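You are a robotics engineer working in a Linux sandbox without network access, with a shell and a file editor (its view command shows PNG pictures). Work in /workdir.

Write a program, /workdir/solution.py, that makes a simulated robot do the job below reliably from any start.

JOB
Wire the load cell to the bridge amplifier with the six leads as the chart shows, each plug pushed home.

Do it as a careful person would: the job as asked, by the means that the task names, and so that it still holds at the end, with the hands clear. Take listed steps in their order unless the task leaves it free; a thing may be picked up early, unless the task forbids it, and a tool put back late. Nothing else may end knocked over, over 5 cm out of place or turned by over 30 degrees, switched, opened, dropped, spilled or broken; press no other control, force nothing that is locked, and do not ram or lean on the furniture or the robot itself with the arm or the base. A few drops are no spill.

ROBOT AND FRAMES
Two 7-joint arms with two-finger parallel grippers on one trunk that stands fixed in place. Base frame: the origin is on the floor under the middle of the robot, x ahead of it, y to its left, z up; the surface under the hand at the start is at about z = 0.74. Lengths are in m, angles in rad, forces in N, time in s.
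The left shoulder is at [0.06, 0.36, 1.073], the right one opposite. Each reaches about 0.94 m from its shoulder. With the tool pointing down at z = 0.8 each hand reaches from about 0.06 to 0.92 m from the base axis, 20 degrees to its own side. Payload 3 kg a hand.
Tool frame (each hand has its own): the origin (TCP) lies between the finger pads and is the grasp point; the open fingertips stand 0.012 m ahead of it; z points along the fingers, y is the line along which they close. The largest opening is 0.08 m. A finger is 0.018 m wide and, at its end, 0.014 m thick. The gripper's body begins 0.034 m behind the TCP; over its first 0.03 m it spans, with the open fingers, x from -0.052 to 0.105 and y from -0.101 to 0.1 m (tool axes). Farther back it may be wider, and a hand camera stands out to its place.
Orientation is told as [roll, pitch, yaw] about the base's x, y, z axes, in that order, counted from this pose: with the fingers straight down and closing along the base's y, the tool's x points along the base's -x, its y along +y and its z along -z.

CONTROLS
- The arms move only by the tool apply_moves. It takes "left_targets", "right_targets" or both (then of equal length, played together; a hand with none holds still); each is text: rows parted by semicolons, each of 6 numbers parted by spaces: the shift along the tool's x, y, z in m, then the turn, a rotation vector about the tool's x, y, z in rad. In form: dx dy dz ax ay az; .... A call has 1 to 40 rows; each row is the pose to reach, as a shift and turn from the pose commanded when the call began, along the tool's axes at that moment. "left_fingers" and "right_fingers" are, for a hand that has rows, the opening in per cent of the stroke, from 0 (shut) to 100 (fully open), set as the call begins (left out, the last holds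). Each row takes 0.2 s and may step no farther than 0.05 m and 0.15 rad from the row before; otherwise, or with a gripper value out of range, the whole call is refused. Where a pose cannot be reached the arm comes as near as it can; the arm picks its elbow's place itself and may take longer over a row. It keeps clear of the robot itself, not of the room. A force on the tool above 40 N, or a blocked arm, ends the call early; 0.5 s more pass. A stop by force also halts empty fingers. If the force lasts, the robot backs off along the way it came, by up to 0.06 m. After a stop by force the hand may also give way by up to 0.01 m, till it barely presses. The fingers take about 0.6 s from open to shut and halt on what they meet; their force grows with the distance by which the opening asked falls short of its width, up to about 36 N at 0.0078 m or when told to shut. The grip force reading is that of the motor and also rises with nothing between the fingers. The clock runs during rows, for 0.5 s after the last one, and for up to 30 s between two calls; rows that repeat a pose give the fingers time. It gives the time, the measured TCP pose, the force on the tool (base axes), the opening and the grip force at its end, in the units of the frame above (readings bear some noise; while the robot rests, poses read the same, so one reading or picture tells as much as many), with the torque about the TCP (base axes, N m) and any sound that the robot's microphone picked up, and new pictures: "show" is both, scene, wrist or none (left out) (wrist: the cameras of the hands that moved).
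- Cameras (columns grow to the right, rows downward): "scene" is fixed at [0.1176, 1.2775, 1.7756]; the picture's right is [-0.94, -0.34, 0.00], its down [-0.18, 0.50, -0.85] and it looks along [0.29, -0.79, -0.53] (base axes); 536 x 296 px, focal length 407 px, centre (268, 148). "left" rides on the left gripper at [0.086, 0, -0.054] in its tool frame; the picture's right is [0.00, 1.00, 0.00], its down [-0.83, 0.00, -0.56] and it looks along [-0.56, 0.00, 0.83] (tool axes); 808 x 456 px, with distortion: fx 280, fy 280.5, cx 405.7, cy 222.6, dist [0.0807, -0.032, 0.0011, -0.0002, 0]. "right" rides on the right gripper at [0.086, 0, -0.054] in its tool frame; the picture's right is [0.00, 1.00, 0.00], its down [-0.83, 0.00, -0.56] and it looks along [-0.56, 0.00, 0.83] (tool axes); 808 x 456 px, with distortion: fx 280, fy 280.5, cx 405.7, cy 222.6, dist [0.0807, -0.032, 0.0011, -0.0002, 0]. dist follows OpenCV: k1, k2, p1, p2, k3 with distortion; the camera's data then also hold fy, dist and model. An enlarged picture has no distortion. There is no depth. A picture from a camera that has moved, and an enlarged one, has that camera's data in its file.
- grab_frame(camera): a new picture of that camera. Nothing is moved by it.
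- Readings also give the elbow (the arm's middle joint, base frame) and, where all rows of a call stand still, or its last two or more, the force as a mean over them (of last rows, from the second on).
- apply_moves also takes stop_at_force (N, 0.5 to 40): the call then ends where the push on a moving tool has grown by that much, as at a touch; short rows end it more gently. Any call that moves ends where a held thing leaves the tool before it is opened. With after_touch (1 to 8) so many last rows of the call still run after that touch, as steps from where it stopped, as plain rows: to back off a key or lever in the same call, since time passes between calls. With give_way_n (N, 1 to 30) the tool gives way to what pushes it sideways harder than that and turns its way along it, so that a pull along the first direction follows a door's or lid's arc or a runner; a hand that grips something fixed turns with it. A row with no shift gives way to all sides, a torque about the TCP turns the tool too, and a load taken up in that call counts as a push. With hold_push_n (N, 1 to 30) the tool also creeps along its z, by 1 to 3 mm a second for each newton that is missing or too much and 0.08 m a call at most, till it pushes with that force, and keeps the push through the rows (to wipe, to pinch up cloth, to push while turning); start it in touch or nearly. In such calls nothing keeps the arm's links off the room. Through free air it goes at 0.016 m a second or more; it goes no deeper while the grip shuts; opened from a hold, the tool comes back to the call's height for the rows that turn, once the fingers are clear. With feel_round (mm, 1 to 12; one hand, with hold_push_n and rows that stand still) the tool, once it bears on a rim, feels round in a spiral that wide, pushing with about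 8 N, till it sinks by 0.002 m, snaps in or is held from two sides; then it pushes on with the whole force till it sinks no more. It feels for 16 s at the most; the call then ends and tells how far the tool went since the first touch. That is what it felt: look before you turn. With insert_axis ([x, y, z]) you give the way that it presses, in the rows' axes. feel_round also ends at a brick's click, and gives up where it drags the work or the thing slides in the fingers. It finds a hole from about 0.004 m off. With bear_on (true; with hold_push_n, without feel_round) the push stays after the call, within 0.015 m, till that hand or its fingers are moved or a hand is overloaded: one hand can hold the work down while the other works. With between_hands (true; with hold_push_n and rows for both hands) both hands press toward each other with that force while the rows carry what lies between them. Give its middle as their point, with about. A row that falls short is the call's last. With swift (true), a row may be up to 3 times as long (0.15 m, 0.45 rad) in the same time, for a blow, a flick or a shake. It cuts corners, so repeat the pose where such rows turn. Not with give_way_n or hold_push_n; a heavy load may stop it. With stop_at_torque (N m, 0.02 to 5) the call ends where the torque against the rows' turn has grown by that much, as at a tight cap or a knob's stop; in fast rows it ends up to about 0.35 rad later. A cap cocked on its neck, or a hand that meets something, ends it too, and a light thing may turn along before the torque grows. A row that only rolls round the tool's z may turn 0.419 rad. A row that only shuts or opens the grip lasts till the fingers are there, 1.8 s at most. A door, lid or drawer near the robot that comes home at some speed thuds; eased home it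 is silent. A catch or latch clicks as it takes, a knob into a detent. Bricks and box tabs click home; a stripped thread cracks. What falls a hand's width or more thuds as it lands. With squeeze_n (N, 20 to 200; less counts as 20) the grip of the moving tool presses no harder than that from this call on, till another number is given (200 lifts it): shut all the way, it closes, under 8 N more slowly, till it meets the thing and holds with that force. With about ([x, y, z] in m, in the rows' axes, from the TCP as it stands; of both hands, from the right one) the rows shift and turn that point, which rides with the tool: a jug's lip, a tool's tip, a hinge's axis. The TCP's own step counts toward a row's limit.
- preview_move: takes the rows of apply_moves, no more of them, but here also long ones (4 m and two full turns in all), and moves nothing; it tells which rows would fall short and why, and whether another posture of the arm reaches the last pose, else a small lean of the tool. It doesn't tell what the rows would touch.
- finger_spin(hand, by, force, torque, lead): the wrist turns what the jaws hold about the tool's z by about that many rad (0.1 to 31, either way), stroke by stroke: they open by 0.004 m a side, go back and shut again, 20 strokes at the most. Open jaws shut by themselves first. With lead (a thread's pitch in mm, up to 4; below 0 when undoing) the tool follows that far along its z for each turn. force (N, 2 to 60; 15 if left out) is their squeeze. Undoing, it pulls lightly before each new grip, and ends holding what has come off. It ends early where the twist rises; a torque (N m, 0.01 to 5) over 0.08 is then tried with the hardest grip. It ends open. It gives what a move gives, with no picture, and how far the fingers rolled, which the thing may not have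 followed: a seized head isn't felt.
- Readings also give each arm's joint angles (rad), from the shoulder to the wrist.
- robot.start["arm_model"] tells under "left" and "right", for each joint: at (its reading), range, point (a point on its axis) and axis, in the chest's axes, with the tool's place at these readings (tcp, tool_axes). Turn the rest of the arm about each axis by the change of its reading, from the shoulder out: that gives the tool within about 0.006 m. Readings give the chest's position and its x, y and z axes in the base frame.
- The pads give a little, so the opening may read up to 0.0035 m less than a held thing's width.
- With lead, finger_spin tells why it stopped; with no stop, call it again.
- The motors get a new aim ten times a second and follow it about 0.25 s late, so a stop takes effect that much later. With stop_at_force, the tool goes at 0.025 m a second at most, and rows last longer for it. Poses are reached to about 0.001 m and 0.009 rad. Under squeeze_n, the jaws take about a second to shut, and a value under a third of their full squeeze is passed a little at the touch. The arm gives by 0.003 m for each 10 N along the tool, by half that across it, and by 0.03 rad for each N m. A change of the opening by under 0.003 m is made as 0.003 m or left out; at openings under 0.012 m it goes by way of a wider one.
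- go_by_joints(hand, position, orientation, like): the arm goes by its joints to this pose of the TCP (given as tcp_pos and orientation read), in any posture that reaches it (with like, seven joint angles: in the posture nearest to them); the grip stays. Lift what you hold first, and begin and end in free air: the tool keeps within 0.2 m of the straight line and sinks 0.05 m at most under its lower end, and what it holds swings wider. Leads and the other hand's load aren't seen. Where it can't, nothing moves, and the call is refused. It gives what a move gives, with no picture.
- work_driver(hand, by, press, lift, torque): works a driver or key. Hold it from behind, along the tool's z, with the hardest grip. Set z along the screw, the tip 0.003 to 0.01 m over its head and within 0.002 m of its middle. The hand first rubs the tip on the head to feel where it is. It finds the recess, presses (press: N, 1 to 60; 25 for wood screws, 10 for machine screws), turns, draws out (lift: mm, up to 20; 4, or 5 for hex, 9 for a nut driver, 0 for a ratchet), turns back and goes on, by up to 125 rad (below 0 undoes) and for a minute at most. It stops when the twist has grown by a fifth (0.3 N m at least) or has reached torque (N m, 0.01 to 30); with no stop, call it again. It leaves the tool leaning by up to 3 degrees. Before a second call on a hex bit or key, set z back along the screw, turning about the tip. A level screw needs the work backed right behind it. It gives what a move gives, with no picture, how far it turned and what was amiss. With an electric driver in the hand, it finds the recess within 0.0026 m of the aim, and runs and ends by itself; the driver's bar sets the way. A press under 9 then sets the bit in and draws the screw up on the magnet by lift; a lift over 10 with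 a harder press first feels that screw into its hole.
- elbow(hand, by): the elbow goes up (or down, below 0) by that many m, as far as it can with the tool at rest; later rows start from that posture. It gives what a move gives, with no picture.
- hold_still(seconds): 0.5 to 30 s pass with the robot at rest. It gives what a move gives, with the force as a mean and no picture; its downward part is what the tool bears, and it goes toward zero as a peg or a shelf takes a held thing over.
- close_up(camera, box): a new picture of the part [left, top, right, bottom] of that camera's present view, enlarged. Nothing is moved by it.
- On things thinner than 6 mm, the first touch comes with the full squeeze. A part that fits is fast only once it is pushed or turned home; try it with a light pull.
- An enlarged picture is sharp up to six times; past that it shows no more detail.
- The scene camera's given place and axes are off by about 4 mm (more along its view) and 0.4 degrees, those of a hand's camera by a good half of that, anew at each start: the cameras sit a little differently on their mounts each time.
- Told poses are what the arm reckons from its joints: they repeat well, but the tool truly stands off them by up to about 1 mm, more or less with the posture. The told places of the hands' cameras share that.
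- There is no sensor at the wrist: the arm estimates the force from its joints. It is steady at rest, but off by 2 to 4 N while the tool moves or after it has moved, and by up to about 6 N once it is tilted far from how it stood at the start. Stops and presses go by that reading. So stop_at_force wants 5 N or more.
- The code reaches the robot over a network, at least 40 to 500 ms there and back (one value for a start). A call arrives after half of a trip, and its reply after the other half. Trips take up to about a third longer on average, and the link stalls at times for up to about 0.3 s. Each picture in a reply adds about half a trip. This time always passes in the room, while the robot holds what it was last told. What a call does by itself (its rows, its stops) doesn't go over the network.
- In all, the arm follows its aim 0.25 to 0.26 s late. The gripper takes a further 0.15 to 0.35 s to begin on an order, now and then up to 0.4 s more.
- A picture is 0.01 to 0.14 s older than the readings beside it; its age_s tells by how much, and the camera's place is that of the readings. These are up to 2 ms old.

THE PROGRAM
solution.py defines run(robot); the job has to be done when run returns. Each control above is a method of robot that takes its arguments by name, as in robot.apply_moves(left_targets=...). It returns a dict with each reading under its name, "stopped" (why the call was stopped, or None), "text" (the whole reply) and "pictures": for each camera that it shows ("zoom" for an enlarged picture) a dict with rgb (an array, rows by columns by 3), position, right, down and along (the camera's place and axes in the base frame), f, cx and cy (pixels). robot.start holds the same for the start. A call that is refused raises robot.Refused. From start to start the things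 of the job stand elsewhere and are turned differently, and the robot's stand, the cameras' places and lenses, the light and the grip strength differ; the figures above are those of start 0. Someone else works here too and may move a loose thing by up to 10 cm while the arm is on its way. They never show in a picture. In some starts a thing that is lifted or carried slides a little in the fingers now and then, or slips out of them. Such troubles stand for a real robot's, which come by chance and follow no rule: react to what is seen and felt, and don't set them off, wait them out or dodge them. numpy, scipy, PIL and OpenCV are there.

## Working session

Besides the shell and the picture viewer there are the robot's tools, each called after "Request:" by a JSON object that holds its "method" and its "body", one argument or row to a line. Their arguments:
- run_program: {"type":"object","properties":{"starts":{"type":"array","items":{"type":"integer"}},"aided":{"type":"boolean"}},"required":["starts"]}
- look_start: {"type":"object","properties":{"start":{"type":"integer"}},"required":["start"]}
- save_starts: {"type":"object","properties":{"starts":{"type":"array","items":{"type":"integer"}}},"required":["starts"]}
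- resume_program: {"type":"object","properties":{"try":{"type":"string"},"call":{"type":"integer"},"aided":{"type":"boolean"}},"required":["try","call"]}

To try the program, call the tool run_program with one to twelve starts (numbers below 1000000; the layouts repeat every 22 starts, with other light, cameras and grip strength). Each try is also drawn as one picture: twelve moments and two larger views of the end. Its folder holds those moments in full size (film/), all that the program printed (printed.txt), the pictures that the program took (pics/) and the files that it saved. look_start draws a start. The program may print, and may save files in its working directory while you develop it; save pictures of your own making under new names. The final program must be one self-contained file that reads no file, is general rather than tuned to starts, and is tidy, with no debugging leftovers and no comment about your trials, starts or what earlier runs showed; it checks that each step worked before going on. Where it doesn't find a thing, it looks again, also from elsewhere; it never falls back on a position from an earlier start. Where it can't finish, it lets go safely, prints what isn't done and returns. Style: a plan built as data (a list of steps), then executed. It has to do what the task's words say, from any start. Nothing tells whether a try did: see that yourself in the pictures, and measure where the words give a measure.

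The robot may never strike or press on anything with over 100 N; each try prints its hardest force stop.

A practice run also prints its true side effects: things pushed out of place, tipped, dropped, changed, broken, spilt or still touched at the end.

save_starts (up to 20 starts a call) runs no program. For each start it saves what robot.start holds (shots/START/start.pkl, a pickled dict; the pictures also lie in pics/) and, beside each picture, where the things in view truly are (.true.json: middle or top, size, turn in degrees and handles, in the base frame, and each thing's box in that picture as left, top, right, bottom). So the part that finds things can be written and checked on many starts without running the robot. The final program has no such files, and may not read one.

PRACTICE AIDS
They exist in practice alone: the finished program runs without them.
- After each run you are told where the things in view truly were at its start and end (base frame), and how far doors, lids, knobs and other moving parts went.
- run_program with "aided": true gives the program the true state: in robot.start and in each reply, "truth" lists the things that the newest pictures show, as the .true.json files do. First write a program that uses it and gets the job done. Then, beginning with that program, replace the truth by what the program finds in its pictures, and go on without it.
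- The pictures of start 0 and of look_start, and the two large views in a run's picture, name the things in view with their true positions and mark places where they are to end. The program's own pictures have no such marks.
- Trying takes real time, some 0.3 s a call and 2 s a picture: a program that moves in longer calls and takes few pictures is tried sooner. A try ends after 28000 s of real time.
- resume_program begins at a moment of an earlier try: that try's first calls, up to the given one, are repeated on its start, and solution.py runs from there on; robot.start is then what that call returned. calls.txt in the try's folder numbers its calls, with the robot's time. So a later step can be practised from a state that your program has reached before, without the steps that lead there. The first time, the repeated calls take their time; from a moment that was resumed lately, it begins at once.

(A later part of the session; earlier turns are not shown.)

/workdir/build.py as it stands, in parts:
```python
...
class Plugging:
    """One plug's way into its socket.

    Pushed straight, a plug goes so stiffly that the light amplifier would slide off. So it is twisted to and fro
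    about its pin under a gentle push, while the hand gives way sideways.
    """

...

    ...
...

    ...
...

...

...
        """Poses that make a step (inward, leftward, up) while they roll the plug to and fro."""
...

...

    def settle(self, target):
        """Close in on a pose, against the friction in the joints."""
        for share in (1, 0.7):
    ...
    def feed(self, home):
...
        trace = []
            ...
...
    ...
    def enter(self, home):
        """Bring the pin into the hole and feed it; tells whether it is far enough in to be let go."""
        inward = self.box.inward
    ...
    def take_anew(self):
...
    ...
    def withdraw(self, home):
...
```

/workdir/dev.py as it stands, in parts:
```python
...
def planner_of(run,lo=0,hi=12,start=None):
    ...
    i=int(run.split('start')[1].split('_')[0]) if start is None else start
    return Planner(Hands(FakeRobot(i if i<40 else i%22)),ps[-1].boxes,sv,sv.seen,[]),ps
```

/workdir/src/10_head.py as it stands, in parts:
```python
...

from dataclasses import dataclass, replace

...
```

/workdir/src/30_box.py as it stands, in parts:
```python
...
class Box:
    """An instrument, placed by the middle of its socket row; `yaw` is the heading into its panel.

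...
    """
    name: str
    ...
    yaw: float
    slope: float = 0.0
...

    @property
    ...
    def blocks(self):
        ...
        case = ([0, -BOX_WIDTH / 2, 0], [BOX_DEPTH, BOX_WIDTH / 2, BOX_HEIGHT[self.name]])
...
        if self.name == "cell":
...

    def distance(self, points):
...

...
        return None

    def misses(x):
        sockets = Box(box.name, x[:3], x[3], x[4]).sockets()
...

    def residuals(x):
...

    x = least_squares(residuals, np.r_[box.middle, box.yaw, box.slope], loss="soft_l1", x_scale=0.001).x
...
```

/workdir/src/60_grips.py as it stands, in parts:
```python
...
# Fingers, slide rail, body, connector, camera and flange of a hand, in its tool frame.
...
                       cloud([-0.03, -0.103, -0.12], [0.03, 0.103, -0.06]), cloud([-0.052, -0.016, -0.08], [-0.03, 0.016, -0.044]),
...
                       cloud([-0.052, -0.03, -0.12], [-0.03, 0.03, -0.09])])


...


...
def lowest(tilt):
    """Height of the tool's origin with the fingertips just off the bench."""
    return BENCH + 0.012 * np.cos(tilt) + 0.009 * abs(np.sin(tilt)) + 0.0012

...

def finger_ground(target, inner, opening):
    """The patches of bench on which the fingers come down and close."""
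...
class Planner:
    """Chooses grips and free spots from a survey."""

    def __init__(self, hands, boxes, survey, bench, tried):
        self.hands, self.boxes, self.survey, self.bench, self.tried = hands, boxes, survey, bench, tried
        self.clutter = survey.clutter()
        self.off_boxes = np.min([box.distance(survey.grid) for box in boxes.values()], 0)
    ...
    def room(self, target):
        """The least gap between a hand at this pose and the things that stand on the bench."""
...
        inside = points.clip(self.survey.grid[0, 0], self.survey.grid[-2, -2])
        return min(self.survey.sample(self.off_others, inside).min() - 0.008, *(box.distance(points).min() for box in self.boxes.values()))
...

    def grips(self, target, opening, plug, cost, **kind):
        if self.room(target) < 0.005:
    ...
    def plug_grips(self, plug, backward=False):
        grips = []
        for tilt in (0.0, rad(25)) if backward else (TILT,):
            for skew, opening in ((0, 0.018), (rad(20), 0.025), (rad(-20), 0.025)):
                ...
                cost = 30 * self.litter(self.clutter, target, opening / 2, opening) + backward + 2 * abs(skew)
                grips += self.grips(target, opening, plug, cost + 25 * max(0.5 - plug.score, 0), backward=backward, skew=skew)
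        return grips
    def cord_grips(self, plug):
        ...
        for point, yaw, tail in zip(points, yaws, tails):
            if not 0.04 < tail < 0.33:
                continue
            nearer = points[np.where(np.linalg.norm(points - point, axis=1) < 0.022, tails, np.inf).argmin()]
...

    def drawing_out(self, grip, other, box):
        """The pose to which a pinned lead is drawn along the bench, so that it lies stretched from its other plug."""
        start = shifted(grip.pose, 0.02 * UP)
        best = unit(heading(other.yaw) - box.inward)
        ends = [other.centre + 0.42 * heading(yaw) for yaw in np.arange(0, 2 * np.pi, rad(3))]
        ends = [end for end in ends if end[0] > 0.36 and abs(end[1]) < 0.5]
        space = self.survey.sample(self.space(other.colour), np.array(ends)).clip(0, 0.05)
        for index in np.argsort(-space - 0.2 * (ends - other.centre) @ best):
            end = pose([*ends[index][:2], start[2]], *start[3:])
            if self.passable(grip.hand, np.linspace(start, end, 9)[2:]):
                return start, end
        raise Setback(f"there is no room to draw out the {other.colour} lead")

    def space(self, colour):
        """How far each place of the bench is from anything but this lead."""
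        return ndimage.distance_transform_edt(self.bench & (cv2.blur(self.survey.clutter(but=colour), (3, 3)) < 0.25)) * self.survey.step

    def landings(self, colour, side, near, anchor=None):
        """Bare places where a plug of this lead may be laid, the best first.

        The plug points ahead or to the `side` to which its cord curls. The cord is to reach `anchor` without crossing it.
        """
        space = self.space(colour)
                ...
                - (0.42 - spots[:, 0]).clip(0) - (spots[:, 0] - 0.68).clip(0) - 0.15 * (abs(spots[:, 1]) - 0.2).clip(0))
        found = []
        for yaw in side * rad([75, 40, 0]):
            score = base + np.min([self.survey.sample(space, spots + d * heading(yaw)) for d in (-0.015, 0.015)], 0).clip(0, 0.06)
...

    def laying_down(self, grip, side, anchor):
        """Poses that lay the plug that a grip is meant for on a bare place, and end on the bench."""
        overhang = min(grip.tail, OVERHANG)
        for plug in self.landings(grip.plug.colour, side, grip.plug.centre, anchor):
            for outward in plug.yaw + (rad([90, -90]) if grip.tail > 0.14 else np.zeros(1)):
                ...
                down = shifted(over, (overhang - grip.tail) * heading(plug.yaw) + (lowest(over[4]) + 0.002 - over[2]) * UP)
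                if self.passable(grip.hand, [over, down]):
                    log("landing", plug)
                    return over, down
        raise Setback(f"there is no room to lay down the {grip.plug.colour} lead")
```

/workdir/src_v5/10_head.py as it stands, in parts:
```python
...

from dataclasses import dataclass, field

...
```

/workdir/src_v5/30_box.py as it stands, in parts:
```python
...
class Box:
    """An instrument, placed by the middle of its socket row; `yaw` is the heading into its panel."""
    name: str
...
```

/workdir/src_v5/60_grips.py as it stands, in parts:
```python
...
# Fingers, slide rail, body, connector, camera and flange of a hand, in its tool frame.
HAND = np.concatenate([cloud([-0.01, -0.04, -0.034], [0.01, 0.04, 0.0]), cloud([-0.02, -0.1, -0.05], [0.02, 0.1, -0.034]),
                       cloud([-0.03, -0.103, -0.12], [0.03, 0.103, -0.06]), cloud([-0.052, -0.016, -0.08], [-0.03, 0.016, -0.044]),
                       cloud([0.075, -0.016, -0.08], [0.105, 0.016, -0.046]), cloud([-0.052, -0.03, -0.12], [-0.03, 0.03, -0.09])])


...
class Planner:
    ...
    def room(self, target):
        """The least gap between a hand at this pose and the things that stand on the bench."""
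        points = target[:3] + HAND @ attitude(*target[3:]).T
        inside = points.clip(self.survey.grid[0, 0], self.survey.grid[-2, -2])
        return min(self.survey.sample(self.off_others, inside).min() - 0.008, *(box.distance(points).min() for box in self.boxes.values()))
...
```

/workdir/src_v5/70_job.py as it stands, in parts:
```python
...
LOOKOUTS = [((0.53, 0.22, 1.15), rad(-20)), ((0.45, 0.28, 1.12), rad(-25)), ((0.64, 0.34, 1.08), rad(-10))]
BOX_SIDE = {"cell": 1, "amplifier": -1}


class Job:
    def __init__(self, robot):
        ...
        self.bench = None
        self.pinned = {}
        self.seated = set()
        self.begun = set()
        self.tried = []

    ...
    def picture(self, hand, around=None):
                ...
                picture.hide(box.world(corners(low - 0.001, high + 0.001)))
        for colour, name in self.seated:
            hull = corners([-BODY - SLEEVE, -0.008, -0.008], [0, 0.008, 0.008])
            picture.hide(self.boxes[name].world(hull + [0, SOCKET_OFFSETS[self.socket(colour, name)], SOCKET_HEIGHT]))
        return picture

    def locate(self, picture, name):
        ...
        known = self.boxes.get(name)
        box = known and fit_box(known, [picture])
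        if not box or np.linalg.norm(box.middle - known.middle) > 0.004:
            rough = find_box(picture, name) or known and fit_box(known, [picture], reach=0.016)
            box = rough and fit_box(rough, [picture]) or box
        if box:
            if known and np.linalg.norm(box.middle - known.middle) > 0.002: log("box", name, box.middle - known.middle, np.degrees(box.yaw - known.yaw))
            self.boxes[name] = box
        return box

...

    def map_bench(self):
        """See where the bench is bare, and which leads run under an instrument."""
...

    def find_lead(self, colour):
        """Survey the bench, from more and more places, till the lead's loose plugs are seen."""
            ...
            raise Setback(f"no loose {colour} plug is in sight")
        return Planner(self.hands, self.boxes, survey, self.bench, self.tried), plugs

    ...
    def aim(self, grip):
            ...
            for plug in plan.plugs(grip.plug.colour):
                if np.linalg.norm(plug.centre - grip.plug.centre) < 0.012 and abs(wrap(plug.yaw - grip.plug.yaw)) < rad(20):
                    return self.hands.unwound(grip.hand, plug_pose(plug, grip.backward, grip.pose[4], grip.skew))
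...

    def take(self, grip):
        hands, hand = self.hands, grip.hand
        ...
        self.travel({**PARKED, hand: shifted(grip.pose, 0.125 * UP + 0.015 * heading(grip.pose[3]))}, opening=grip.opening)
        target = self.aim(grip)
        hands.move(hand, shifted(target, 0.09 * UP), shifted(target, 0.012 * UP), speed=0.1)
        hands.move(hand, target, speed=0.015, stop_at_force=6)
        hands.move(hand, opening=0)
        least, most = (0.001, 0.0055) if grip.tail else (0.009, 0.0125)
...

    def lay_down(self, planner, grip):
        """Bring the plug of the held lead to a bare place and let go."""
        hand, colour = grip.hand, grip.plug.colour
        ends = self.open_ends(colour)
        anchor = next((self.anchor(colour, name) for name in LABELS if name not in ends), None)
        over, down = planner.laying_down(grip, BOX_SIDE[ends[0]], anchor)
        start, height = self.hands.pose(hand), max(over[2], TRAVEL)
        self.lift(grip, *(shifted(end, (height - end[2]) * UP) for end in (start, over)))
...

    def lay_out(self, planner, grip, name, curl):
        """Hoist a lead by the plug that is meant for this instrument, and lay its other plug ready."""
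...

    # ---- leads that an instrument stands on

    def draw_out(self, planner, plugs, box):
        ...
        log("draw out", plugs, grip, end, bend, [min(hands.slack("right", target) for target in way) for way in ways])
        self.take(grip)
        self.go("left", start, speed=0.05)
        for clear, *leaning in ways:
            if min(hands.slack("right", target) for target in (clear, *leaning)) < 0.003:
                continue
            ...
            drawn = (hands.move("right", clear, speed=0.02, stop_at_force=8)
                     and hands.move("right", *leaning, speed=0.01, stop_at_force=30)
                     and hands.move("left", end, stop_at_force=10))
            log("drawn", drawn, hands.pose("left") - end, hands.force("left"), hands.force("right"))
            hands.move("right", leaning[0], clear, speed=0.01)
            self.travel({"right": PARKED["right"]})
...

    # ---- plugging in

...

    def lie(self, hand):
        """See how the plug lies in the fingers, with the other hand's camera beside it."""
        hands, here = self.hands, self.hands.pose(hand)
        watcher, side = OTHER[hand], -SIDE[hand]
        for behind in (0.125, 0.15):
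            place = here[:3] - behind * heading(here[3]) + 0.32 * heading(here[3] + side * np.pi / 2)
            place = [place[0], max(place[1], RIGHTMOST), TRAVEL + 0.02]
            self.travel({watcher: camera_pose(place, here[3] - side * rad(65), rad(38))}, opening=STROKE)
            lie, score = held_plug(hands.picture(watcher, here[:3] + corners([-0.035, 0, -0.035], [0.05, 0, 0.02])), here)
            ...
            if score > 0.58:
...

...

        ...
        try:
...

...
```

View /workdir/view/a.png

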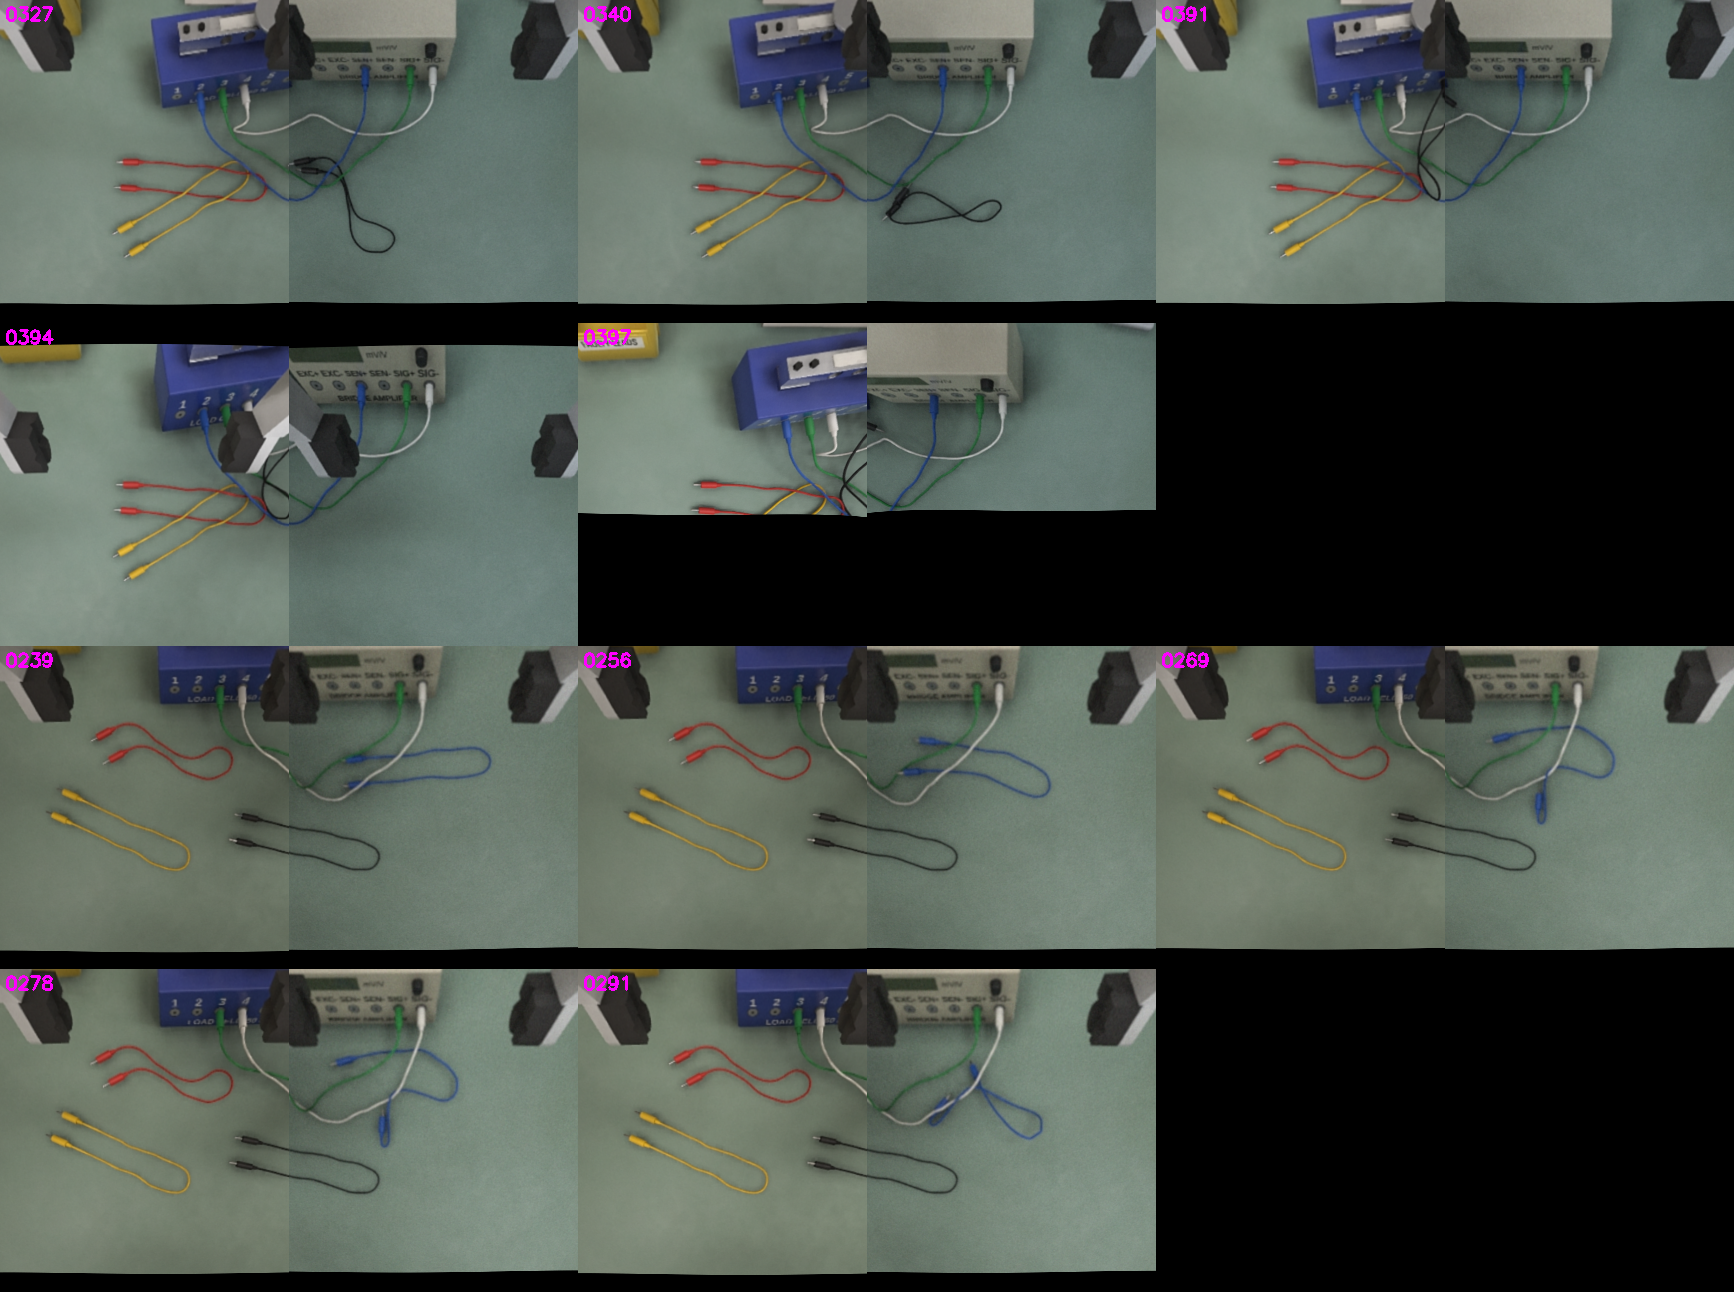

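```bash
cd /workdir && cp -r src src_v5
cat > src/68_plugging.py <<'E'
# ---------------------------------------------------------------- pushing a plug home

PUSH = 8.5                                      # less than it takes to shift the amplifier
TWIST = rad(11)
SWAY = np.array([0.55, 1, 0.55, 0, -0.55, -1, -0.55, 0])
FIRM_LIE = np.array([0, 0, 0.002, rad(-6)])     # deeper in the fingers than a plug can be taken off the bench
STAYS = 0.007                                   # a plug that is this near home stays in when it is let go


class Plugging:
    """One plug's way into its socket.

    Pushed straight, a plug goes so stiffly that the light amplifier would slide off. So it is twisted to and fro
    about its pin under a gentle push, while the hand gives way sideways.
    """

    def __init__(self, hands, hand, boxes, name, index):
        self.hands, self.hand, self.box, self.index = hands, hand, boxes[name], index
        self.obstacles = [replace(box, filled=box.filled - {index}) if box is self.box else box for box in boxes.values()]
        self.socket = self.box.sockets()[index]
        self.axes = np.array([self.box.inward, self.box.leftward, UP])
        self.snaps, self.unloaded = hands.heard.count("snap"), hands.force(hand)

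    @property
    def pose(self):
        return self.hands.pose(self.hand)

    @property
    def snapped(self):
        return self.hands.heard.count("snap") > self.snaps

    @property
    def push(self):
        return self.axes @ (self.unloaded - self.hands.force(self.hand))

    def move(self, *waypoints, **options):
        return self.hands.move(self.hand, *waypoints, **options)

    def rolled(self, start, roll):
        """The pose turned about the socket's axis to this roll."""
        turn = Rotation.from_rotvec((roll - start[5]) * self.box.inward)
        return pose(self.socket + turn.apply(start[:3] - self.socket), start[3], start[4], roll)

    def short_of(self, home):
        return self.axes @ (self.rolled(home, self.pose[5]) - self.pose)[:3]

    def swing(self, start):
        """The middle and the reach of the twisting for which the hand has room at this pose."""
        def clear(roll):
            points = hand_points(self.rolled(start, roll))
            return points[:, 2].min() > BENCH + 0.004 and all(box.distance(points).min() > 0.001 for box in self.obstacles)

        rolls = [roll for roll in rad(np.arange(-23, 24, 2)) if clear(roll)] or [start[5]]
        reach = min(TWIST, np.ptp(rolls) / 2)
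        return np.clip(0, rolls[0] + reach, rolls[-1] - reach), reach

    def twisting(self, step, middle, reach):
        """Poses that make a step (inward, leftward, up) while they roll the plug to and fro."""
        return [shifted(self.rolled(self.pose, roll), share * np.dot(step, self.axes))
                for share, roll in zip(np.linspace(0.3, 1, len(SWAY)), middle + reach * SWAY)]

    def home(self, lie):
        """The tool's pose with the plug home, rolled away from what stands beside the socket."""
        level = socket_pose(self.box, self.index, lie)
        return self.rolled(level, self.swing(level)[0])

    def settle(self, target):
        """Close in on a pose, against the friction in the joints."""
        for share in (1, 0.7):
            self.move(self.pose + share * (target - self.pose), speed=0.006)
        self.unloaded = self.hands.force(self.hand)

    def feed(self, home):
        """Work the plug on till it snaps in, misses the hole, slides in the fingers or leaves the hand no room."""
        trace = []
        for _ in range(22):
            (gap, _, low), (push, aside, _) = self.short_of(home), self.push
            middle, reach = self.swing(shifted(self.pose, 0.002 * self.box.inward))
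            trace.append(f"{gap*1000:.1f}:{push:.0f}" + (f"({np.degrees(middle):.0f}~{np.degrees(reach):.0f})" if abs(middle) > 0.01 or reach < TWIST - 0.01 else ""))
            if self.snapped or gap > PIN - 0.003 and push > 7 or gap < -0.005 or reach < rad(4):
                break
            advance = np.clip(0.0005 * (PUSH + 1 - push), -0.001, 0.002)
            sway = (middle, reach) if gap < PIN - 0.003 else (home[5], 0)
            if not self.move(*self.twisting([advance, -0.0002 * aside * (push > 4), 0.6 * (low + 0.0003)], *sway)):
                break
        log("  push", *trace, "SNAP" if self.snapped else "NO", self.push.round(1), low)

    def enter(self, home):
        """Bring the pin into the hole and feed it; tells whether it is far enough in to be let go."""
        inward = self.box.inward
        if self.move(shifted(home, 0.02 * UP - (PIN + 0.008) * inward), shifted(home, -(PIN + 0.007) * inward), speed=0.05):
            self.settle(shifted(home, -(PIN + 0.004) * inward))
            self.move(shifted(home, (0.002 - PIN) * inward), speed=0.012)
            self.feed(home)
        return self.snapped or self.short_of(home)[0] < STAYS

    def take_anew(self):
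        """Grip a plug that droops in the socket, level it and feed it; tells whether there was one."""
        home = self.home(FIRM_LIE)
        level = shifted(home, -0.004 * self.box.inward)
        drooped = level + pose(-0.0014 * UP, tilt=rad(3))
        self.move(opening=0.018)
        self.move(shifted(drooped, (self.pose - drooped)[2] / 2 * UP), drooped, speed=0.02)
        self.settle(drooped)
        self.move(opening=0)
        found = self.hands.opening(self.hand) > 0.009
        if found:
            self.move(level, speed=0.003)
            self.feed(home)
        return found

    def withdraw(self, home):
        """Work the pin out again, but rather leave it than drag the instrument along; tells whether it is out."""
        for _ in range(8):
            if self.short_of(home)[0] > PIN + 0.002:
                return True
            self.move(*self.twisting([-np.clip(0.0005 * (PUSH + self.push[0]), 0, 0.004), 0, 0], *self.swing(self.pose)))
        return False


E
python - <<'E'
from ed import sub
sub('src/10_head.py','import dataclass, field','import dataclass, replace')
f='src/30_box.py'
sub(f,'''`yaw` is the heading into its panel."""''','''`yaw` is the heading into its panel.

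    `rings` counts the sockets by which it was placed, and `filled` holds those in which a plug stands.
    """''')
sub(f,'''    slope: float = 0.0
''','''    slope: float = 0.0
    rings: int = 0
    filled: frozenset = frozenset()
''')
sub(f,'''        if self.name == "cell":
            return np.array([case, ([0.037, -0.06, 0], [0.063, 0.09, 0.12]), ([0.02, -0.075, 0], [0.08, -0.013, 0.122])])
        return np.array([case, ([-0.013, -0.104, 0.074], [0, -0.082, 0.098])])
''','''        plugs = [np.array([[-BODY - SLEEVE, -0.007, -0.007], [0, 0.007, 0.006]]) + [0, SOCKET_OFFSETS[index], SOCKET_HEIGHT]
                 for index in self.filled]
        if self.name == "cell":
            return np.array([case, ([0.037, -0.06, 0], [0.063, 0.09, 0.12]), ([0.02, -0.075, 0], [0.08, -0.013, 0.122]), *plugs])
        return np.array([case, ([-0.013, -0.104, 0.074], [0, -0.082, 0.098]), *plugs])
''')
s=open(f).read();i=s.index('def fit_box')
s=s[:i]+'''def fit_box(box, picture, reach=0.006):
    """The box's place fitted to the socket rings that the picture shows near it, or None."""
    rings = {index: ring for index, socket in enumerate(box.sockets()) if (ring := find_ring(picture, box, socket, reach)) is not None}
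    if len(rings) < 3:
        return None

    def misses(x):
        sockets = Box(box.name, x[:3], x[3], x[4]).sockets()
        return np.array([np.cross(unit(ring - picture.position), sockets[index] - picture.position) for index, ring in rings.items()])

    def residuals(x):
        return np.r_[misses(x).ravel() / 0.0002, (x[2] - BENCH - SOCKET_HEIGHT) / 0.001, x[4] / 0.003]

    x = least_squares(residuals, np.r_[box.middle, box.yaw, box.slope], loss="soft_l1", x_scale=0.001).x
    fitting = int((np.linalg.norm(misses(x), axis=1) < 0.001).sum())
    return Box(box.name, x[:3], x[3], x[4], fitting) if fitting >= 3 else None


'''
open(f,'w').write(s)

f='src/60_grips.py'
sub(f,'''HAND = np.concatenate([cloud([-0.01, -0.04, -0.034], [0.01, 0.04, 0.0]), cloud([-0.02, -0.1, -0.05], [0.02, 0.1, -0.034]),
                       cloud([-0.03, -0.103, -0.12], [0.03, 0.103, -0.06]), cloud([-0.052, -0.016, -0.08], [-0.03, 0.016, -0.044]),
                       cloud([0.075, -0.016, -0.08], [0.105, 0.016, -0.046]), cloud([-0.052, -0.03, -0.12], [-0.03, 0.03, -0.09])])
''','''HAND = np.concatenate([cloud([-0.01, -0.026, -0.034], [0.01, 0.026, 0.0]), cloud([-0.02, -0.1, -0.05], [0.02, 0.1, -0.034]),
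                       cloud([-0.03, -0.103, -0.12], [0.03, 0.103, -0.06]), cloud([-0.052, -0.016, -0.08], [-0.03, 0.016, -0.044]),
                       cloud([0.075, -0.016, -0.064], [0.088, 0.016, -0.046]), cloud([0.075, -0.016, -0.08], [0.105, 0.016, -0.064]),
                       cloud([-0.052, -0.03, -0.12], [-0.03, 0.03, -0.09])])


def hand_points(target):
    return target[:3] + HAND @ attitude(*target[3:]).T
''')
sub(f,'points = target[:3] + HAND @ attitude(*target[3:]).T\n        inside','points = hand_points(target)\n        inside')
E
cat > /tmp/c3.py <<'E'
from dev import *
B=L('/workdir/sv/boxes.pkl');H=Hands(FakeRobot(0))
def mk(i,k):
    v=B[i,k]
    b=Box(**v) if isinstance(v,dict) else (v if hasattr(v,'yaw') else Box(k,*v))
    return Box(k,b.middle,b.yaw,filled=frozenset(range(6)))
t=time.time()
for i in range(22):
    bx={k:mk(i,k) for k in LABELS};out=[]
    for k in LABELS:
        for idx in range(6):
            P_=Plugging(H,'right',bx,k,idx)
            r=[np.degrees(P_.swing(shifted(socket_pose(bx[k],idx,lie),g*bx[k].inward))).round().astype(int).tolist() for lie,g in ((np.zeros(4),0),(np.zeros(4),0.005),(FIRM_LIE,0.002))]
            if any(x!=[0,11] for x in r): out.append(f'{k[0]}{idx}{r}'.replace(' ',''))
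    print(i,*out)
print((time.time()-t)/22/36)
E
python /tmp/c3.py
```

```text
0
1
2 a0[[6,7],[6,7],[4,11]] a1[[6,7],[6,7],[0,11]]
3 c4[[-13,4],[-14,3],[-13,4]] c5[[0,0],[0,0],[0,0]]
4
5
6
7
8 a0[[6,9],[7,6],[8,9]]
9 c4[[0,0],[0,0],[0,0]] c5[[0,0],[0,0],[0,0]]
10 a0[[0,11],[5,8],[0,11]]
11 a0[[6,9],[7,6],[8,9]] a1[[6,9],[7,6],[8,9]]
12 c4[[-12,5],[-12,5],[-12,5]] c5[[0,0],[0,0],[0,0]]
13
14 c5[[0,11],[-11,4],[0,11]]
15 a0[[7,6],[0,0],[11,4]] a1[[7,6],[8,3],[10,5]]
16
17 a0[[0,11],[6,9],[2,11]]
18
19
20
21 c4[[-13,2],[-12,3],[-12,5]] c5[[0,0],[0,0],[0,0]]
0.01852761675613095
```

```bash
cd /workdir && cat > /tmp/c4.py <<'E'
from dev import *
import re
def crossed(sv,plug):
    ahead,aside=np.meshgrid(np.linspace(-0.016,0.028,23),[-0.0105,0.0105])
    pts=plug.centre+ahead[...,None]*heading(plug.yaw)+aside[...,None]*heading(plug.yaw+np.pi/2)
    return {c:sv.sample(sv.shares[c],pts).max(1) for c in COLOURS}
out=[]
for run,n in [('047_start0',244),('047_start0',267),('047_start0',309),('041_start6',239),('041_start6',256),('041_start10',327),('041_start10',340),('047_start3',151),('047_start3',195),('047_start5',198),('047_start11',15),('047_start19',15),('047_start13',15),('041_start21',15),('041_start1',15),('047_start9',357)]:
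    pl,ps=planner_of(run,n-7,n)
    for c in COLOURS:
        if sum(k[0]==c for k in ps[-1].seated)==2: continue
        for p in pl.survey.plugs(c)[:2-sum(k[0]==c for k in ps[-1].seated)]:
            x=crossed(pl.survey,p);m=np.max(list(x.values()),0)
            a,b=np.meshgrid(np.linspace(0.04,-0.04,100),np.linspace(0.03,-0.03,76),indexing='ij')
            G=p.centre+a[...,None]*heading(p.yaw)+b[...,None]*heading(p.yaw+np.pi/2)
            q=min([q for q in ps if q.shows(p.centre) and q.sample(p.centre[None,None],q.hidden).max()==0] or ps,key=lambda q:np.linalg.norm((q.position-p.centre)[:2]))
            im=cv2.resize(q.sample(G).astype('u1'),(114,150));cv2.putText(im,f"{m[0]:.2f} {m[1]:.2f}",(2,12),0,0.45,(255,0,255),1)
            out.append((m.min(),m.max(),im))
out.sort(key=lambda o:-o[0]-0.3*o[1]);print(len(out))
show([o[2] for o in out[:45]],15)
E
python /tmp/c4.py
```

```text
137
```

View /workdir/view/a.png

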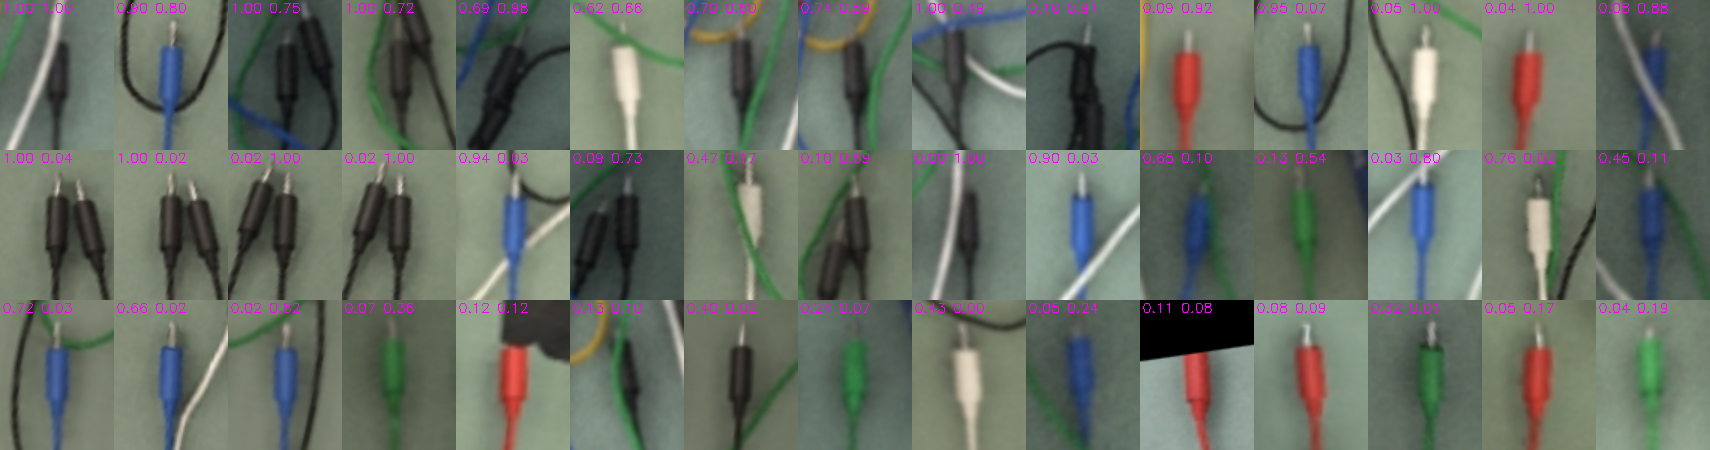

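```bash
cd /workdir && python - <<'E'
from ed import sub
f='src/60_grips.py'
sub(f,'''    """Chooses grips and free spots from a survey."""

    def __init__(self, hands, boxes, survey, bench, tried):
        self.hands, self.boxes, self.survey, self.bench, self.tried = hands, boxes, survey, bench, tried
''','''    """Chooses grips and free spots from a survey. `anchors` tells where the leads that are plugged in are held."""

    def __init__(self, hands, boxes, survey, bench, anchors, tried):
        self.hands, self.boxes, self.survey, self.bench = hands, boxes, survey, bench
        self.anchors, self.tried = anchors, tried
''')
sub(f,'''    def grips(self, target, opening, plug, cost, **kind):''','''    def crossing(self, plug):
        """The other leads that lie across a plug or against it."""
        band = [plug.at(ahead) + aside * heading(plug.yaw + np.pi / 2)
                for ahead in np.linspace(-0.016, 0.026, 22) for aside in (-0.008, 0.008)]
        return [colour for colour, share in self.survey.shares.items()
                if colour != plug.colour and self.survey.sample(share, band).max() > 0.45]

    def within_cord(self, colour, tail, poses):
        """Whether a lead that is held `tail` from its loose plug reaches these poses from its other end."""
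        return colour not in self.anchors or all(
            np.linalg.norm(target[:3] - self.anchors[colour]) < CORD_LENGTH - 1.15 * tail for target in poses)

    def grips(self, target, opening, plug, cost, **kind):''')
sub(f,'''        grips = []
        for tilt in (0.0, rad(25)) if backward else (TILT,):''','''        doubt = 25 * max(0.5 - plug.score, 0) + sum(2.5 if colour in self.anchors else 0.6 for colour in self.crossing(plug))
        grips = []
        for tilt in (0.0, rad(25)) if backward else (TILT,):''')
sub(f,'cost + 25 * max(0.5 - plug.score, 0), backward','cost + doubt, backward')
sub(f,'''            if not 0.04 < tail < 0.33:
                continue''','''            if not (0.04 < tail < 0.33 and self.within_cord(plug.colour, tail, [point + max(tail + 0.04, 0.14) * UP])):
                continue''')
s=open(f).read()
i,j=s.index('    def drawing_out'),s.index('    def space')
s=s[:i]+'''    def drawing_out(self, grip, other, box):
        """The pose to which a pinned lead is drawn along the bench, so that it lies stretched from its other plug."""
        start = shifted(grip.pose, 0.02 * UP)
        ways = np.array([heading(yaw) for yaw in np.arange(0, 2 * np.pi, rad(3))])
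        ends = other.centre + (0.42 - grip.tail) * ways
        plugs = ends + grip.plug.centre - grip.pose[:3]
        inland = self.survey.sample(ndimage.distance_transform_edt(self.bench) * self.survey.step, plugs)
        space = self.survey.sample(self.space(other.colour), plugs).clip(0, 0.05)
        for index in np.argsort(-space - 0.085 * ways @ unit(heading(other.yaw) - box.inward)):
            end = pose([*ends[index, :2], start[2]], *start[3:])
            if inland[index] > 0.07 and end[0] > 0.36 and self.passable(grip.hand, np.linspace(start, end, 9)[2:]):
                return start, end
        raise Setback(f"there is no room to draw out the {other.colour} lead")

'''+s[j:]
open(f,'w').write(s)
sub(f,'''    def landings(self, colour, side, near, anchor=None):
        """Bare places where a plug of this lead may be laid, the best first.

        The plug points ahead or to the `side` to which its cord curls. The cord is to reach `anchor` without crossing it.
        """''','''    def landings(self, colour, side, near, anchor, drapes=()):
        """Bare places where a plug of this lead may be laid, away from the `drapes`, the best first.

        The plug points ahead or to the `side` to which its cord curls. The cord is to reach `anchor` without crossing it.
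        """''')
sub(f,'''        found = []
        for yaw in side * rad([75, 40, 0]):''','''        for ends in drapes:
            base -= (overhung(spots, ends) + 0.04).clip(0) + 0.05 * np.linalg.norm(spots - near, axis=1) / len(drapes)
        found = []
        for yaw in side * rad([68, 38, 0]):''')
sub(f,'''def finger_ground(''','''def overhung(points, ends):
    """How deep points lie within the ground on which a lead may fall that hangs between these two ends."""
    return CORD_LENGTH + 0.01 - sum(np.linalg.norm(points - end, axis=-1) for end in ends)


def finger_ground(''')
sub(f,'''    def laying_down(self, grip, side, anchor):''','''    def laying_down(self, grip, side, drapes):''')
sub(f,'''        overhang = min(grip.tail, OVERHANG)
        for plug in self.landings(grip.plug.colour, side, grip.plug.centre, anchor):''','''        colour, overhang = grip.plug.colour, min(grip.tail, OVERHANG)
        for plug in self.landings(colour, side, grip.plug.centre, self.anchors.get(colour), drapes):''')
sub(f,'''                if self.passable(grip.hand, [over, down]):
                    log("landing", plug)
                    return over, down
        raise Setback(f"there is no room to lay down the {grip.plug.colour} lead")''','''                if (abs(over[3] - self.hands.pose(grip.hand)[3]) < rad(190) and self.passable(grip.hand, [over, down])
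                        and self.within_cord(colour, grip.tail, [over, down])):
                    log("landing", plug)
                    return over, down
        raise Setback(f"there is no room to lay down the {colour} lead")''')
sub(f,'''def overhung(''','''def pushing_poses(box, leftward, distance):
    """Poses in which shut fingers come to one end of an instrument's panel, touch it and push it back."""
    steps = ((-0.008, 0), (0.003, 0), (distance + 0.004, -distance / (2 * leftward)))
    return [pose(box.at(inward - 0.0146, leftward, 0.036), box.yaw + turn, rad(40)) for inward, turn in steps]


def overhung(''')
sub(f,'0.009 * abs(np.sin(tilt)) + 0.0012','0.009 * abs(np.sin(tilt)) + 0.0008')

f='src/70_job.py'
sub(f,'''        self.pinned = {}
        self.seated = set()
        self.begun = set()
''','''        self.order = list(COLOURS)
        self.pinned = {}
        self.seated = set()
''')
sub(f,'''        for colour, name in self.seated:
            hull = corners([-BODY - SLEEVE, -0.008, -0.008], [0, 0.008, 0.008])
            picture.hide(self.boxes[name].world(hull + [0, SOCKET_OFFSETS[self.socket(colour, name)], SOCKET_HEIGHT]))
''','')
sub(f,'''        box = known and fit_box(known, [picture])
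        if not box or np.linalg.norm(box.middle - known.middle) > 0.004:
            rough = find_box(picture, name) or known and fit_box(known, [picture], reach=0.016)
            box = rough and fit_box(rough, [picture]) or box
        if box:
''','''        box = known and fit_box(known, picture)
        if not box or np.linalg.norm(box.middle - known.middle) > 0.004:
            guesses = box, known and fit_box(known, picture, reach=0.016), find_box(picture, name)
            fits = [fit for guess in guesses if guess and (fit := fit_box(guess, picture))]
            box = max(fits, key=lambda fit: fit.rings, default=None)
        if box:
''')
sub(f,'self.boxes[name] = box\n','self.boxes[name] = replace(box, filled=known.filled) if known else box\n')
s=open(f).read()
i,j=s.index('    def map_bench'),s.index('    def find_lead')
s=s[:i]+'''    def planner(self, survey):
        anchors = {colour: self.anchor(colour, name) for colour, name in self.seated}
        return Planner(self.hands, self.boxes, survey, self.bench, anchors, self.tried)

    def map_bench(self):
        """See where the bench is bare and which leads run under an instrument. Those nearest the panels go first."""
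        survey = Survey([plan for lookout in LOOKOUTS[::-1] for plan in self.plans(lookout)])
        self.bench = survey.seen
        planner, plugs = self.planner(survey), {colour: survey.plugs(colour)[:2] for colour in COLOURS}
        for colour in COLOURS:
            if len(plugs[colour]) == 2 and (name := planner.pinning(plugs[colour])):
                self.pinned[colour] = name
        middle = np.mean([box.middle for box in self.boxes.values()], 0)
        self.order.sort(key=lambda colour: max((np.linalg.norm(plug.centre - middle) for plug in plugs[colour]), default=1))
        log("order", self.order)

'''+s[j:]
open(f,'w').write(s)
sub(f,'return Planner(self.hands, self.boxes, survey, self.bench, self.tried), plugs','return self.planner(survey), plugs')
sub(f,'np.linalg.norm(plug.centre - grip.plug.centre) < 0.012 and','np.linalg.norm(plug.centre - grip.plug.centre) < 0.018 and')
sub(f,'    def take(self, grip):','    def take(self, planner, grip):')
sub(f,'''        target = self.aim(grip)
''','''        target = self.aim(grip)
        if planner.room(target) < 0.002:
            raise Setback(f"there is no room for the hand at the {grip.plug.colour} lead")
''')
s=open(f).read().replace('self.take(grip)','self.take(planner, grip)');open(f,'w').write(s)
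sub(f,'''    def lay_down(self, planner, grip):
        """Bring the plug of the held lead to a bare place and let go."""
        hand, colour = grip.hand, grip.plug.colour
        ends = self.open_ends(colour)
        anchor = next((self.anchor(colour, name) for name in LABELS if name not in ends), None)
        over, down = planner.laying_down(grip, BOX_SIDE[ends[0]], anchor)
''','''    def lay_down(self, planner, grip, drapes=()):
        """Bring the plug of the held lead to a bare place and let go."""
        hand = grip.hand
        over, down = planner.laying_down(grip, BOX_SIDE[self.open_ends(grip.plug.colour)[0]], drapes)
''')
sub(f,'''    def lay_out(self''','''    def relocate(self, planner, grips, drapes=()):
        if not grips:
            raise Setback("no hand can get at a lead")
        grip = min(grips, key=lambda grip: grip.cost)
        log("relocate", grip)
        self.take(planner, grip)
        self.lay_down(planner, grip, drapes)

    def lay_out(self''')
sub(f,'    # ---- leads that an instrument stands on','    # ---- getting ready')
sub(f,'''        for clear, *leaning in ways:
            if min(hands.slack("right", target) for target in (clear, *leaning)) < 0.003:''','''        for clear, touching, leaning in ways:
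            if min(hands.slack("right", target) for target in (clear, leaning)) < 0.003:''')
sub(f,'''                     and hands.move("right", *leaning, speed=0.01, stop_at_force=30)
''','''                     and hands.move("right", touching, speed=0.003, stop_at_force=30)
                     and hands.move("right", leaning, speed=0.01, stop_at_force=25)
''')
sub(f,'hands.move("right", leaning[0], clear, speed=0.01)','hands.move("right", touching, clear, speed=0.01)')
s=open(f).read()
i=s.index('    # ---- plugging in')
s=s[:i]+'''    def make_room(self, name):
        """Push back the other instrument's near end if it stands so far forward that it is in the hand's way."""
        other = next(other for other in LABELS if other != name)
        index = 5 if BOX_SIDE[name] > 0 else 0
        for _ in range(2):
            box, near = self.boxes[name], self.boxes[other]
            ahead = -box.local(near.at(0, BOX_SIDE[name] * BOX_WIDTH / 2, 0))[0]
            if ahead < 0.012 or Plugging(self.hands, "right", self.boxes, name, index).swing(socket_pose(box, index, FIRM_LIE))[1] > rad(10.5):
                return
            clear, touching, pushed = pushing_poses(near, BOX_SIDE[name] * 0.1, ahead - 0.004)
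            log("push back", other, ahead, self.hands.slack("right", pushed))
            self.travel({**PARKED, "right": shifted(clear, 0.04 * UP - 0.005 * near.inward)}, opening=0, speed=0.15)
            all(self.hands.move("right", target, speed=speed, stop_at_force=limit)
                for target, speed, limit in ((clear, 0.02, 8), (touching, 0.003, 30), (pushed, 0.008, 30)))
            log("pushed", self.hands.force("right"))
            self.go("right", clear, speed=0.03)
            self.find_instruments()
        raise Setback(f"the {other} is still in the way")

    def drape(self, colour):
        return [self.anchor(colour, name) for name in LABELS]

    def clear_way(self, rank):
        """See that each later lead has a plug beyond the ground on which this one will fall."""
        if len(self.open_ends(self.order[rank])) < 2:
            return
        survey = None
        for later, colour in enumerate(self.order[rank + 1:], rank + 1):
            survey = survey or Survey(self.plans(LOOKOUTS[0]))
            plugs = survey.plugs(colour)[:len(self.open_ends(colour))]
            if plugs and all(overhung(plug.centre, self.drape(self.order[rank])) > 0 for plug in plugs):
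                planner, survey = self.planner(survey), None
                log("clear", plugs)
                self.relocate(planner, [grip for plug in plugs for grip in planner.any_grips(plug)],
                              [self.drape(earlier) for earlier in self.order[rank:later]])

'''+s[i:]
i,j=s.index('    def lie(self'),s.index('    def attempt')
s=s[:i]+'''    def lie(self, hand):
        """See how the plug lies in the fingers, with the other hand's camera beside it."""
        hands, here = self.hands, self.hands.pose(hand)
        watcher, side, fits = OTHER[hand], -SIDE[hand], []
        for behind in (0.125, 0.15):
            place = here[:3] - behind * heading(here[3]) + 0.32 * heading(here[3] + side * np.pi / 2)
            place = [place[0], max(place[1], RIGHTMOST), TRAVEL + 0.02]
            self.travel({watcher: camera_pose(place, here[3] - side * rad(65), rad(38))}, opening=STROKE)
            fits.append(held_plug(hands.picture(watcher, here[:3] + corners([-0.035, 0, -0.035], [0.05, 0, 0.02])), here))
            log("lie", np.r_[fits[-1][0][:3] * 1000, np.degrees(fits[-1][0][3])].round(1), fits[-1][1])
            if fits[-1][1] > 0.58:
                break
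        return max(fits, key=lambda fit: fit[1])[0]

    def insert(self, hand, colour, name):
        self.approach(hand, colour, name)
        for leftward, upward in SEARCH:
            self.go(hand, self.hover(colour, name), speed=0.06)
            lie, box = self.lie(hand), self.look_at(hand, name)
            if not (self.hands.holds(hand) and rad(17) < TILT - lie[3] < rad(49)):
                raise Setback(f"the {colour} plug does not lie well in the fingers")
            plugging = Plugging(self.hands, hand, self.boxes, name, self.socket(colour, name))
            home = shifted(plugging.home(lie), leftward * box.leftward + upward * UP)
            if plugging.enter(home) or not plugging.withdraw(home):
                return self.finish(plugging, colour)
        raise Setback(f"the {colour} plug did not go into its socket")

    def finish(self, plugging, colour):
        """See that a plug that stands in its socket goes home, and let go of it."""
        box = plugging.box
        stands = all(plugging.snapped or plugging.take_anew() for _ in range(3))
        box.filled = box.filled | {plugging.index} if stands else box.filled - {plugging.index}
        if plugging.snapped:
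            self.seated.add((colour, box.name))
        self.let_go(plugging.hand, -0.015 * box.inward)
        if not plugging.snapped:
            raise Setback(f"the {colour} plug did not go home")

    def ways_to_plug(self, planner, plugs, ends):
        """Cost, grip, instrument and curl of each way to take one of these plugs straight to its socket."""
        for plug, other in zip(plugs, plugs[::-1]):
            curl = planner.curl(plug, other) if other is not plug else 0
            for grip in planner.plug_grips(plug):
                for name in ends:
                    home = socket_pose(self.boxes[name], self.socket(plug.colour, name))
                    strain = planner.strain(grip.hand, home)
                    if strain < 1 and (grip.hand == "right" or home[1] > RIGHTMOST + 0.29):
                        yield grip.cost + strain + 1.5 * (curl == BOX_SIDE[name]), grip, name, curl or -BOX_SIDE[name]

    def connect(self, rank):
        """Plug in both ends of a lead; where neither plug lies handy, lay one anew."""
        colour = self.order[rank]
        for _ in range(7):
            ends = self.open_ends(colour)
            if not ends:
                return
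            planner, plugs = self.find_lead(colour)
            log(colour, plugs)
            ways = list(self.ways_to_plug(planner, plugs, ends))
            handy = [way for way in ways if way[1].cost < 2]
            if not handy:
                grips = [grip for plug in plugs for grip in planner.any_grips(plug)]
                handy = [way for way in ways if way[1].cost <= min(grip.cost for grip in grips)]
            if not handy:
                self.relocate(planner, grips)
                continue
            _, grip, name, curl = min(handy, key=lambda way: way[0])
            log("direct", name, grip, "twisted" * (curl == BOX_SIDE[name]))
            self.take(planner, grip)
            try:
                if len(ends) == 2:
                    self.lay_out(planner, grip, name, curl)
                else:
                    self.lift(grip, shifted(self.hands.pose(grip.hand), 0.12 * UP))
                self.insert(grip.hand, colour, name)
            except Setback as trouble:
                log("trouble", trouble)
                if self.hands.holds(grip.hand):
                    self.lay_down(planner, grip)
                raise
        raise Setback(f"the {colour} lead did not come to lie handy")

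    # ---- checking

    def press_home(self, colour, name):
        """Take hold of a plug that stands in its socket, and push it."""
        hands, index = self.hands, self.socket(colour, name)
        hand = max(HANDS, key=lambda hand: hands.slack(hand, socket_pose(self.boxes[name], index)))
        self.travel({**PARKED, hand: self.hover(colour, name)}, opening=0.02, speed=0.1)
        self.look_at(hand, name)
        self.finish(Plugging(hands, hand, self.boxes, name, index), colour)

    def inspect(self):
        """Strike off the plugs that have left their sockets, and press those that were not heard to go home."""
        for name, picture in self.find_instruments().items():
            box = self.boxes[name]
            box.filled = frozenset(index for index in box.filled if not vacant(picture, box, index))
        standing = {(colour, name) for colour in COLOURS for name in LABELS if self.socket(colour, name) in self.boxes[name].filled}
        self.seated &= standing
        log("inspect", len(standing), len(self.seated), self.hands.heard.count("snap"), self.hands.heard.count("pop"))
        for end in sorted(standing - self.seated):
            self.press_home(*end)

'''+s[j:]
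i=s.index('    wiring = [')
j=s.index('    for step in plan')
s=s[:i]+'''    wiring = [(step, rank) for rank in range(len(CHART)) for step in (job.clear_way, job.connect)]
    plan = [(job.find_instruments,), (job.map_bench,),
            *((job.free, colour) for colour in COLOURS), *((job.make_room, name) for name in LABELS),
            *wiring, (job.inspect,), *wiring, (job.inspect,), (job.park,)]
'''+s[j:]
s=s.replace('''BOX_SIDE = {"cell": 1, "amplifier": -1}
''','''BOX_SIDE = {"cell": 1, "amplifier": -1}
SEARCH = [(0, 0), (0, 0.0015), (0.0013, -0.0008), (-0.0013, -0.0008)]     # leftward and upward from a socket's middle
''')
open(f,'w').write(s)
E
sed -i 's/sv,sv.seen,\[\]),ps/sv,sv.seen,{},[]),ps/' dev.py; ./mk.sh; grep -n "pop" runs/04[17]*/log.txt | grep heard | head
```

```text
(no output)
```

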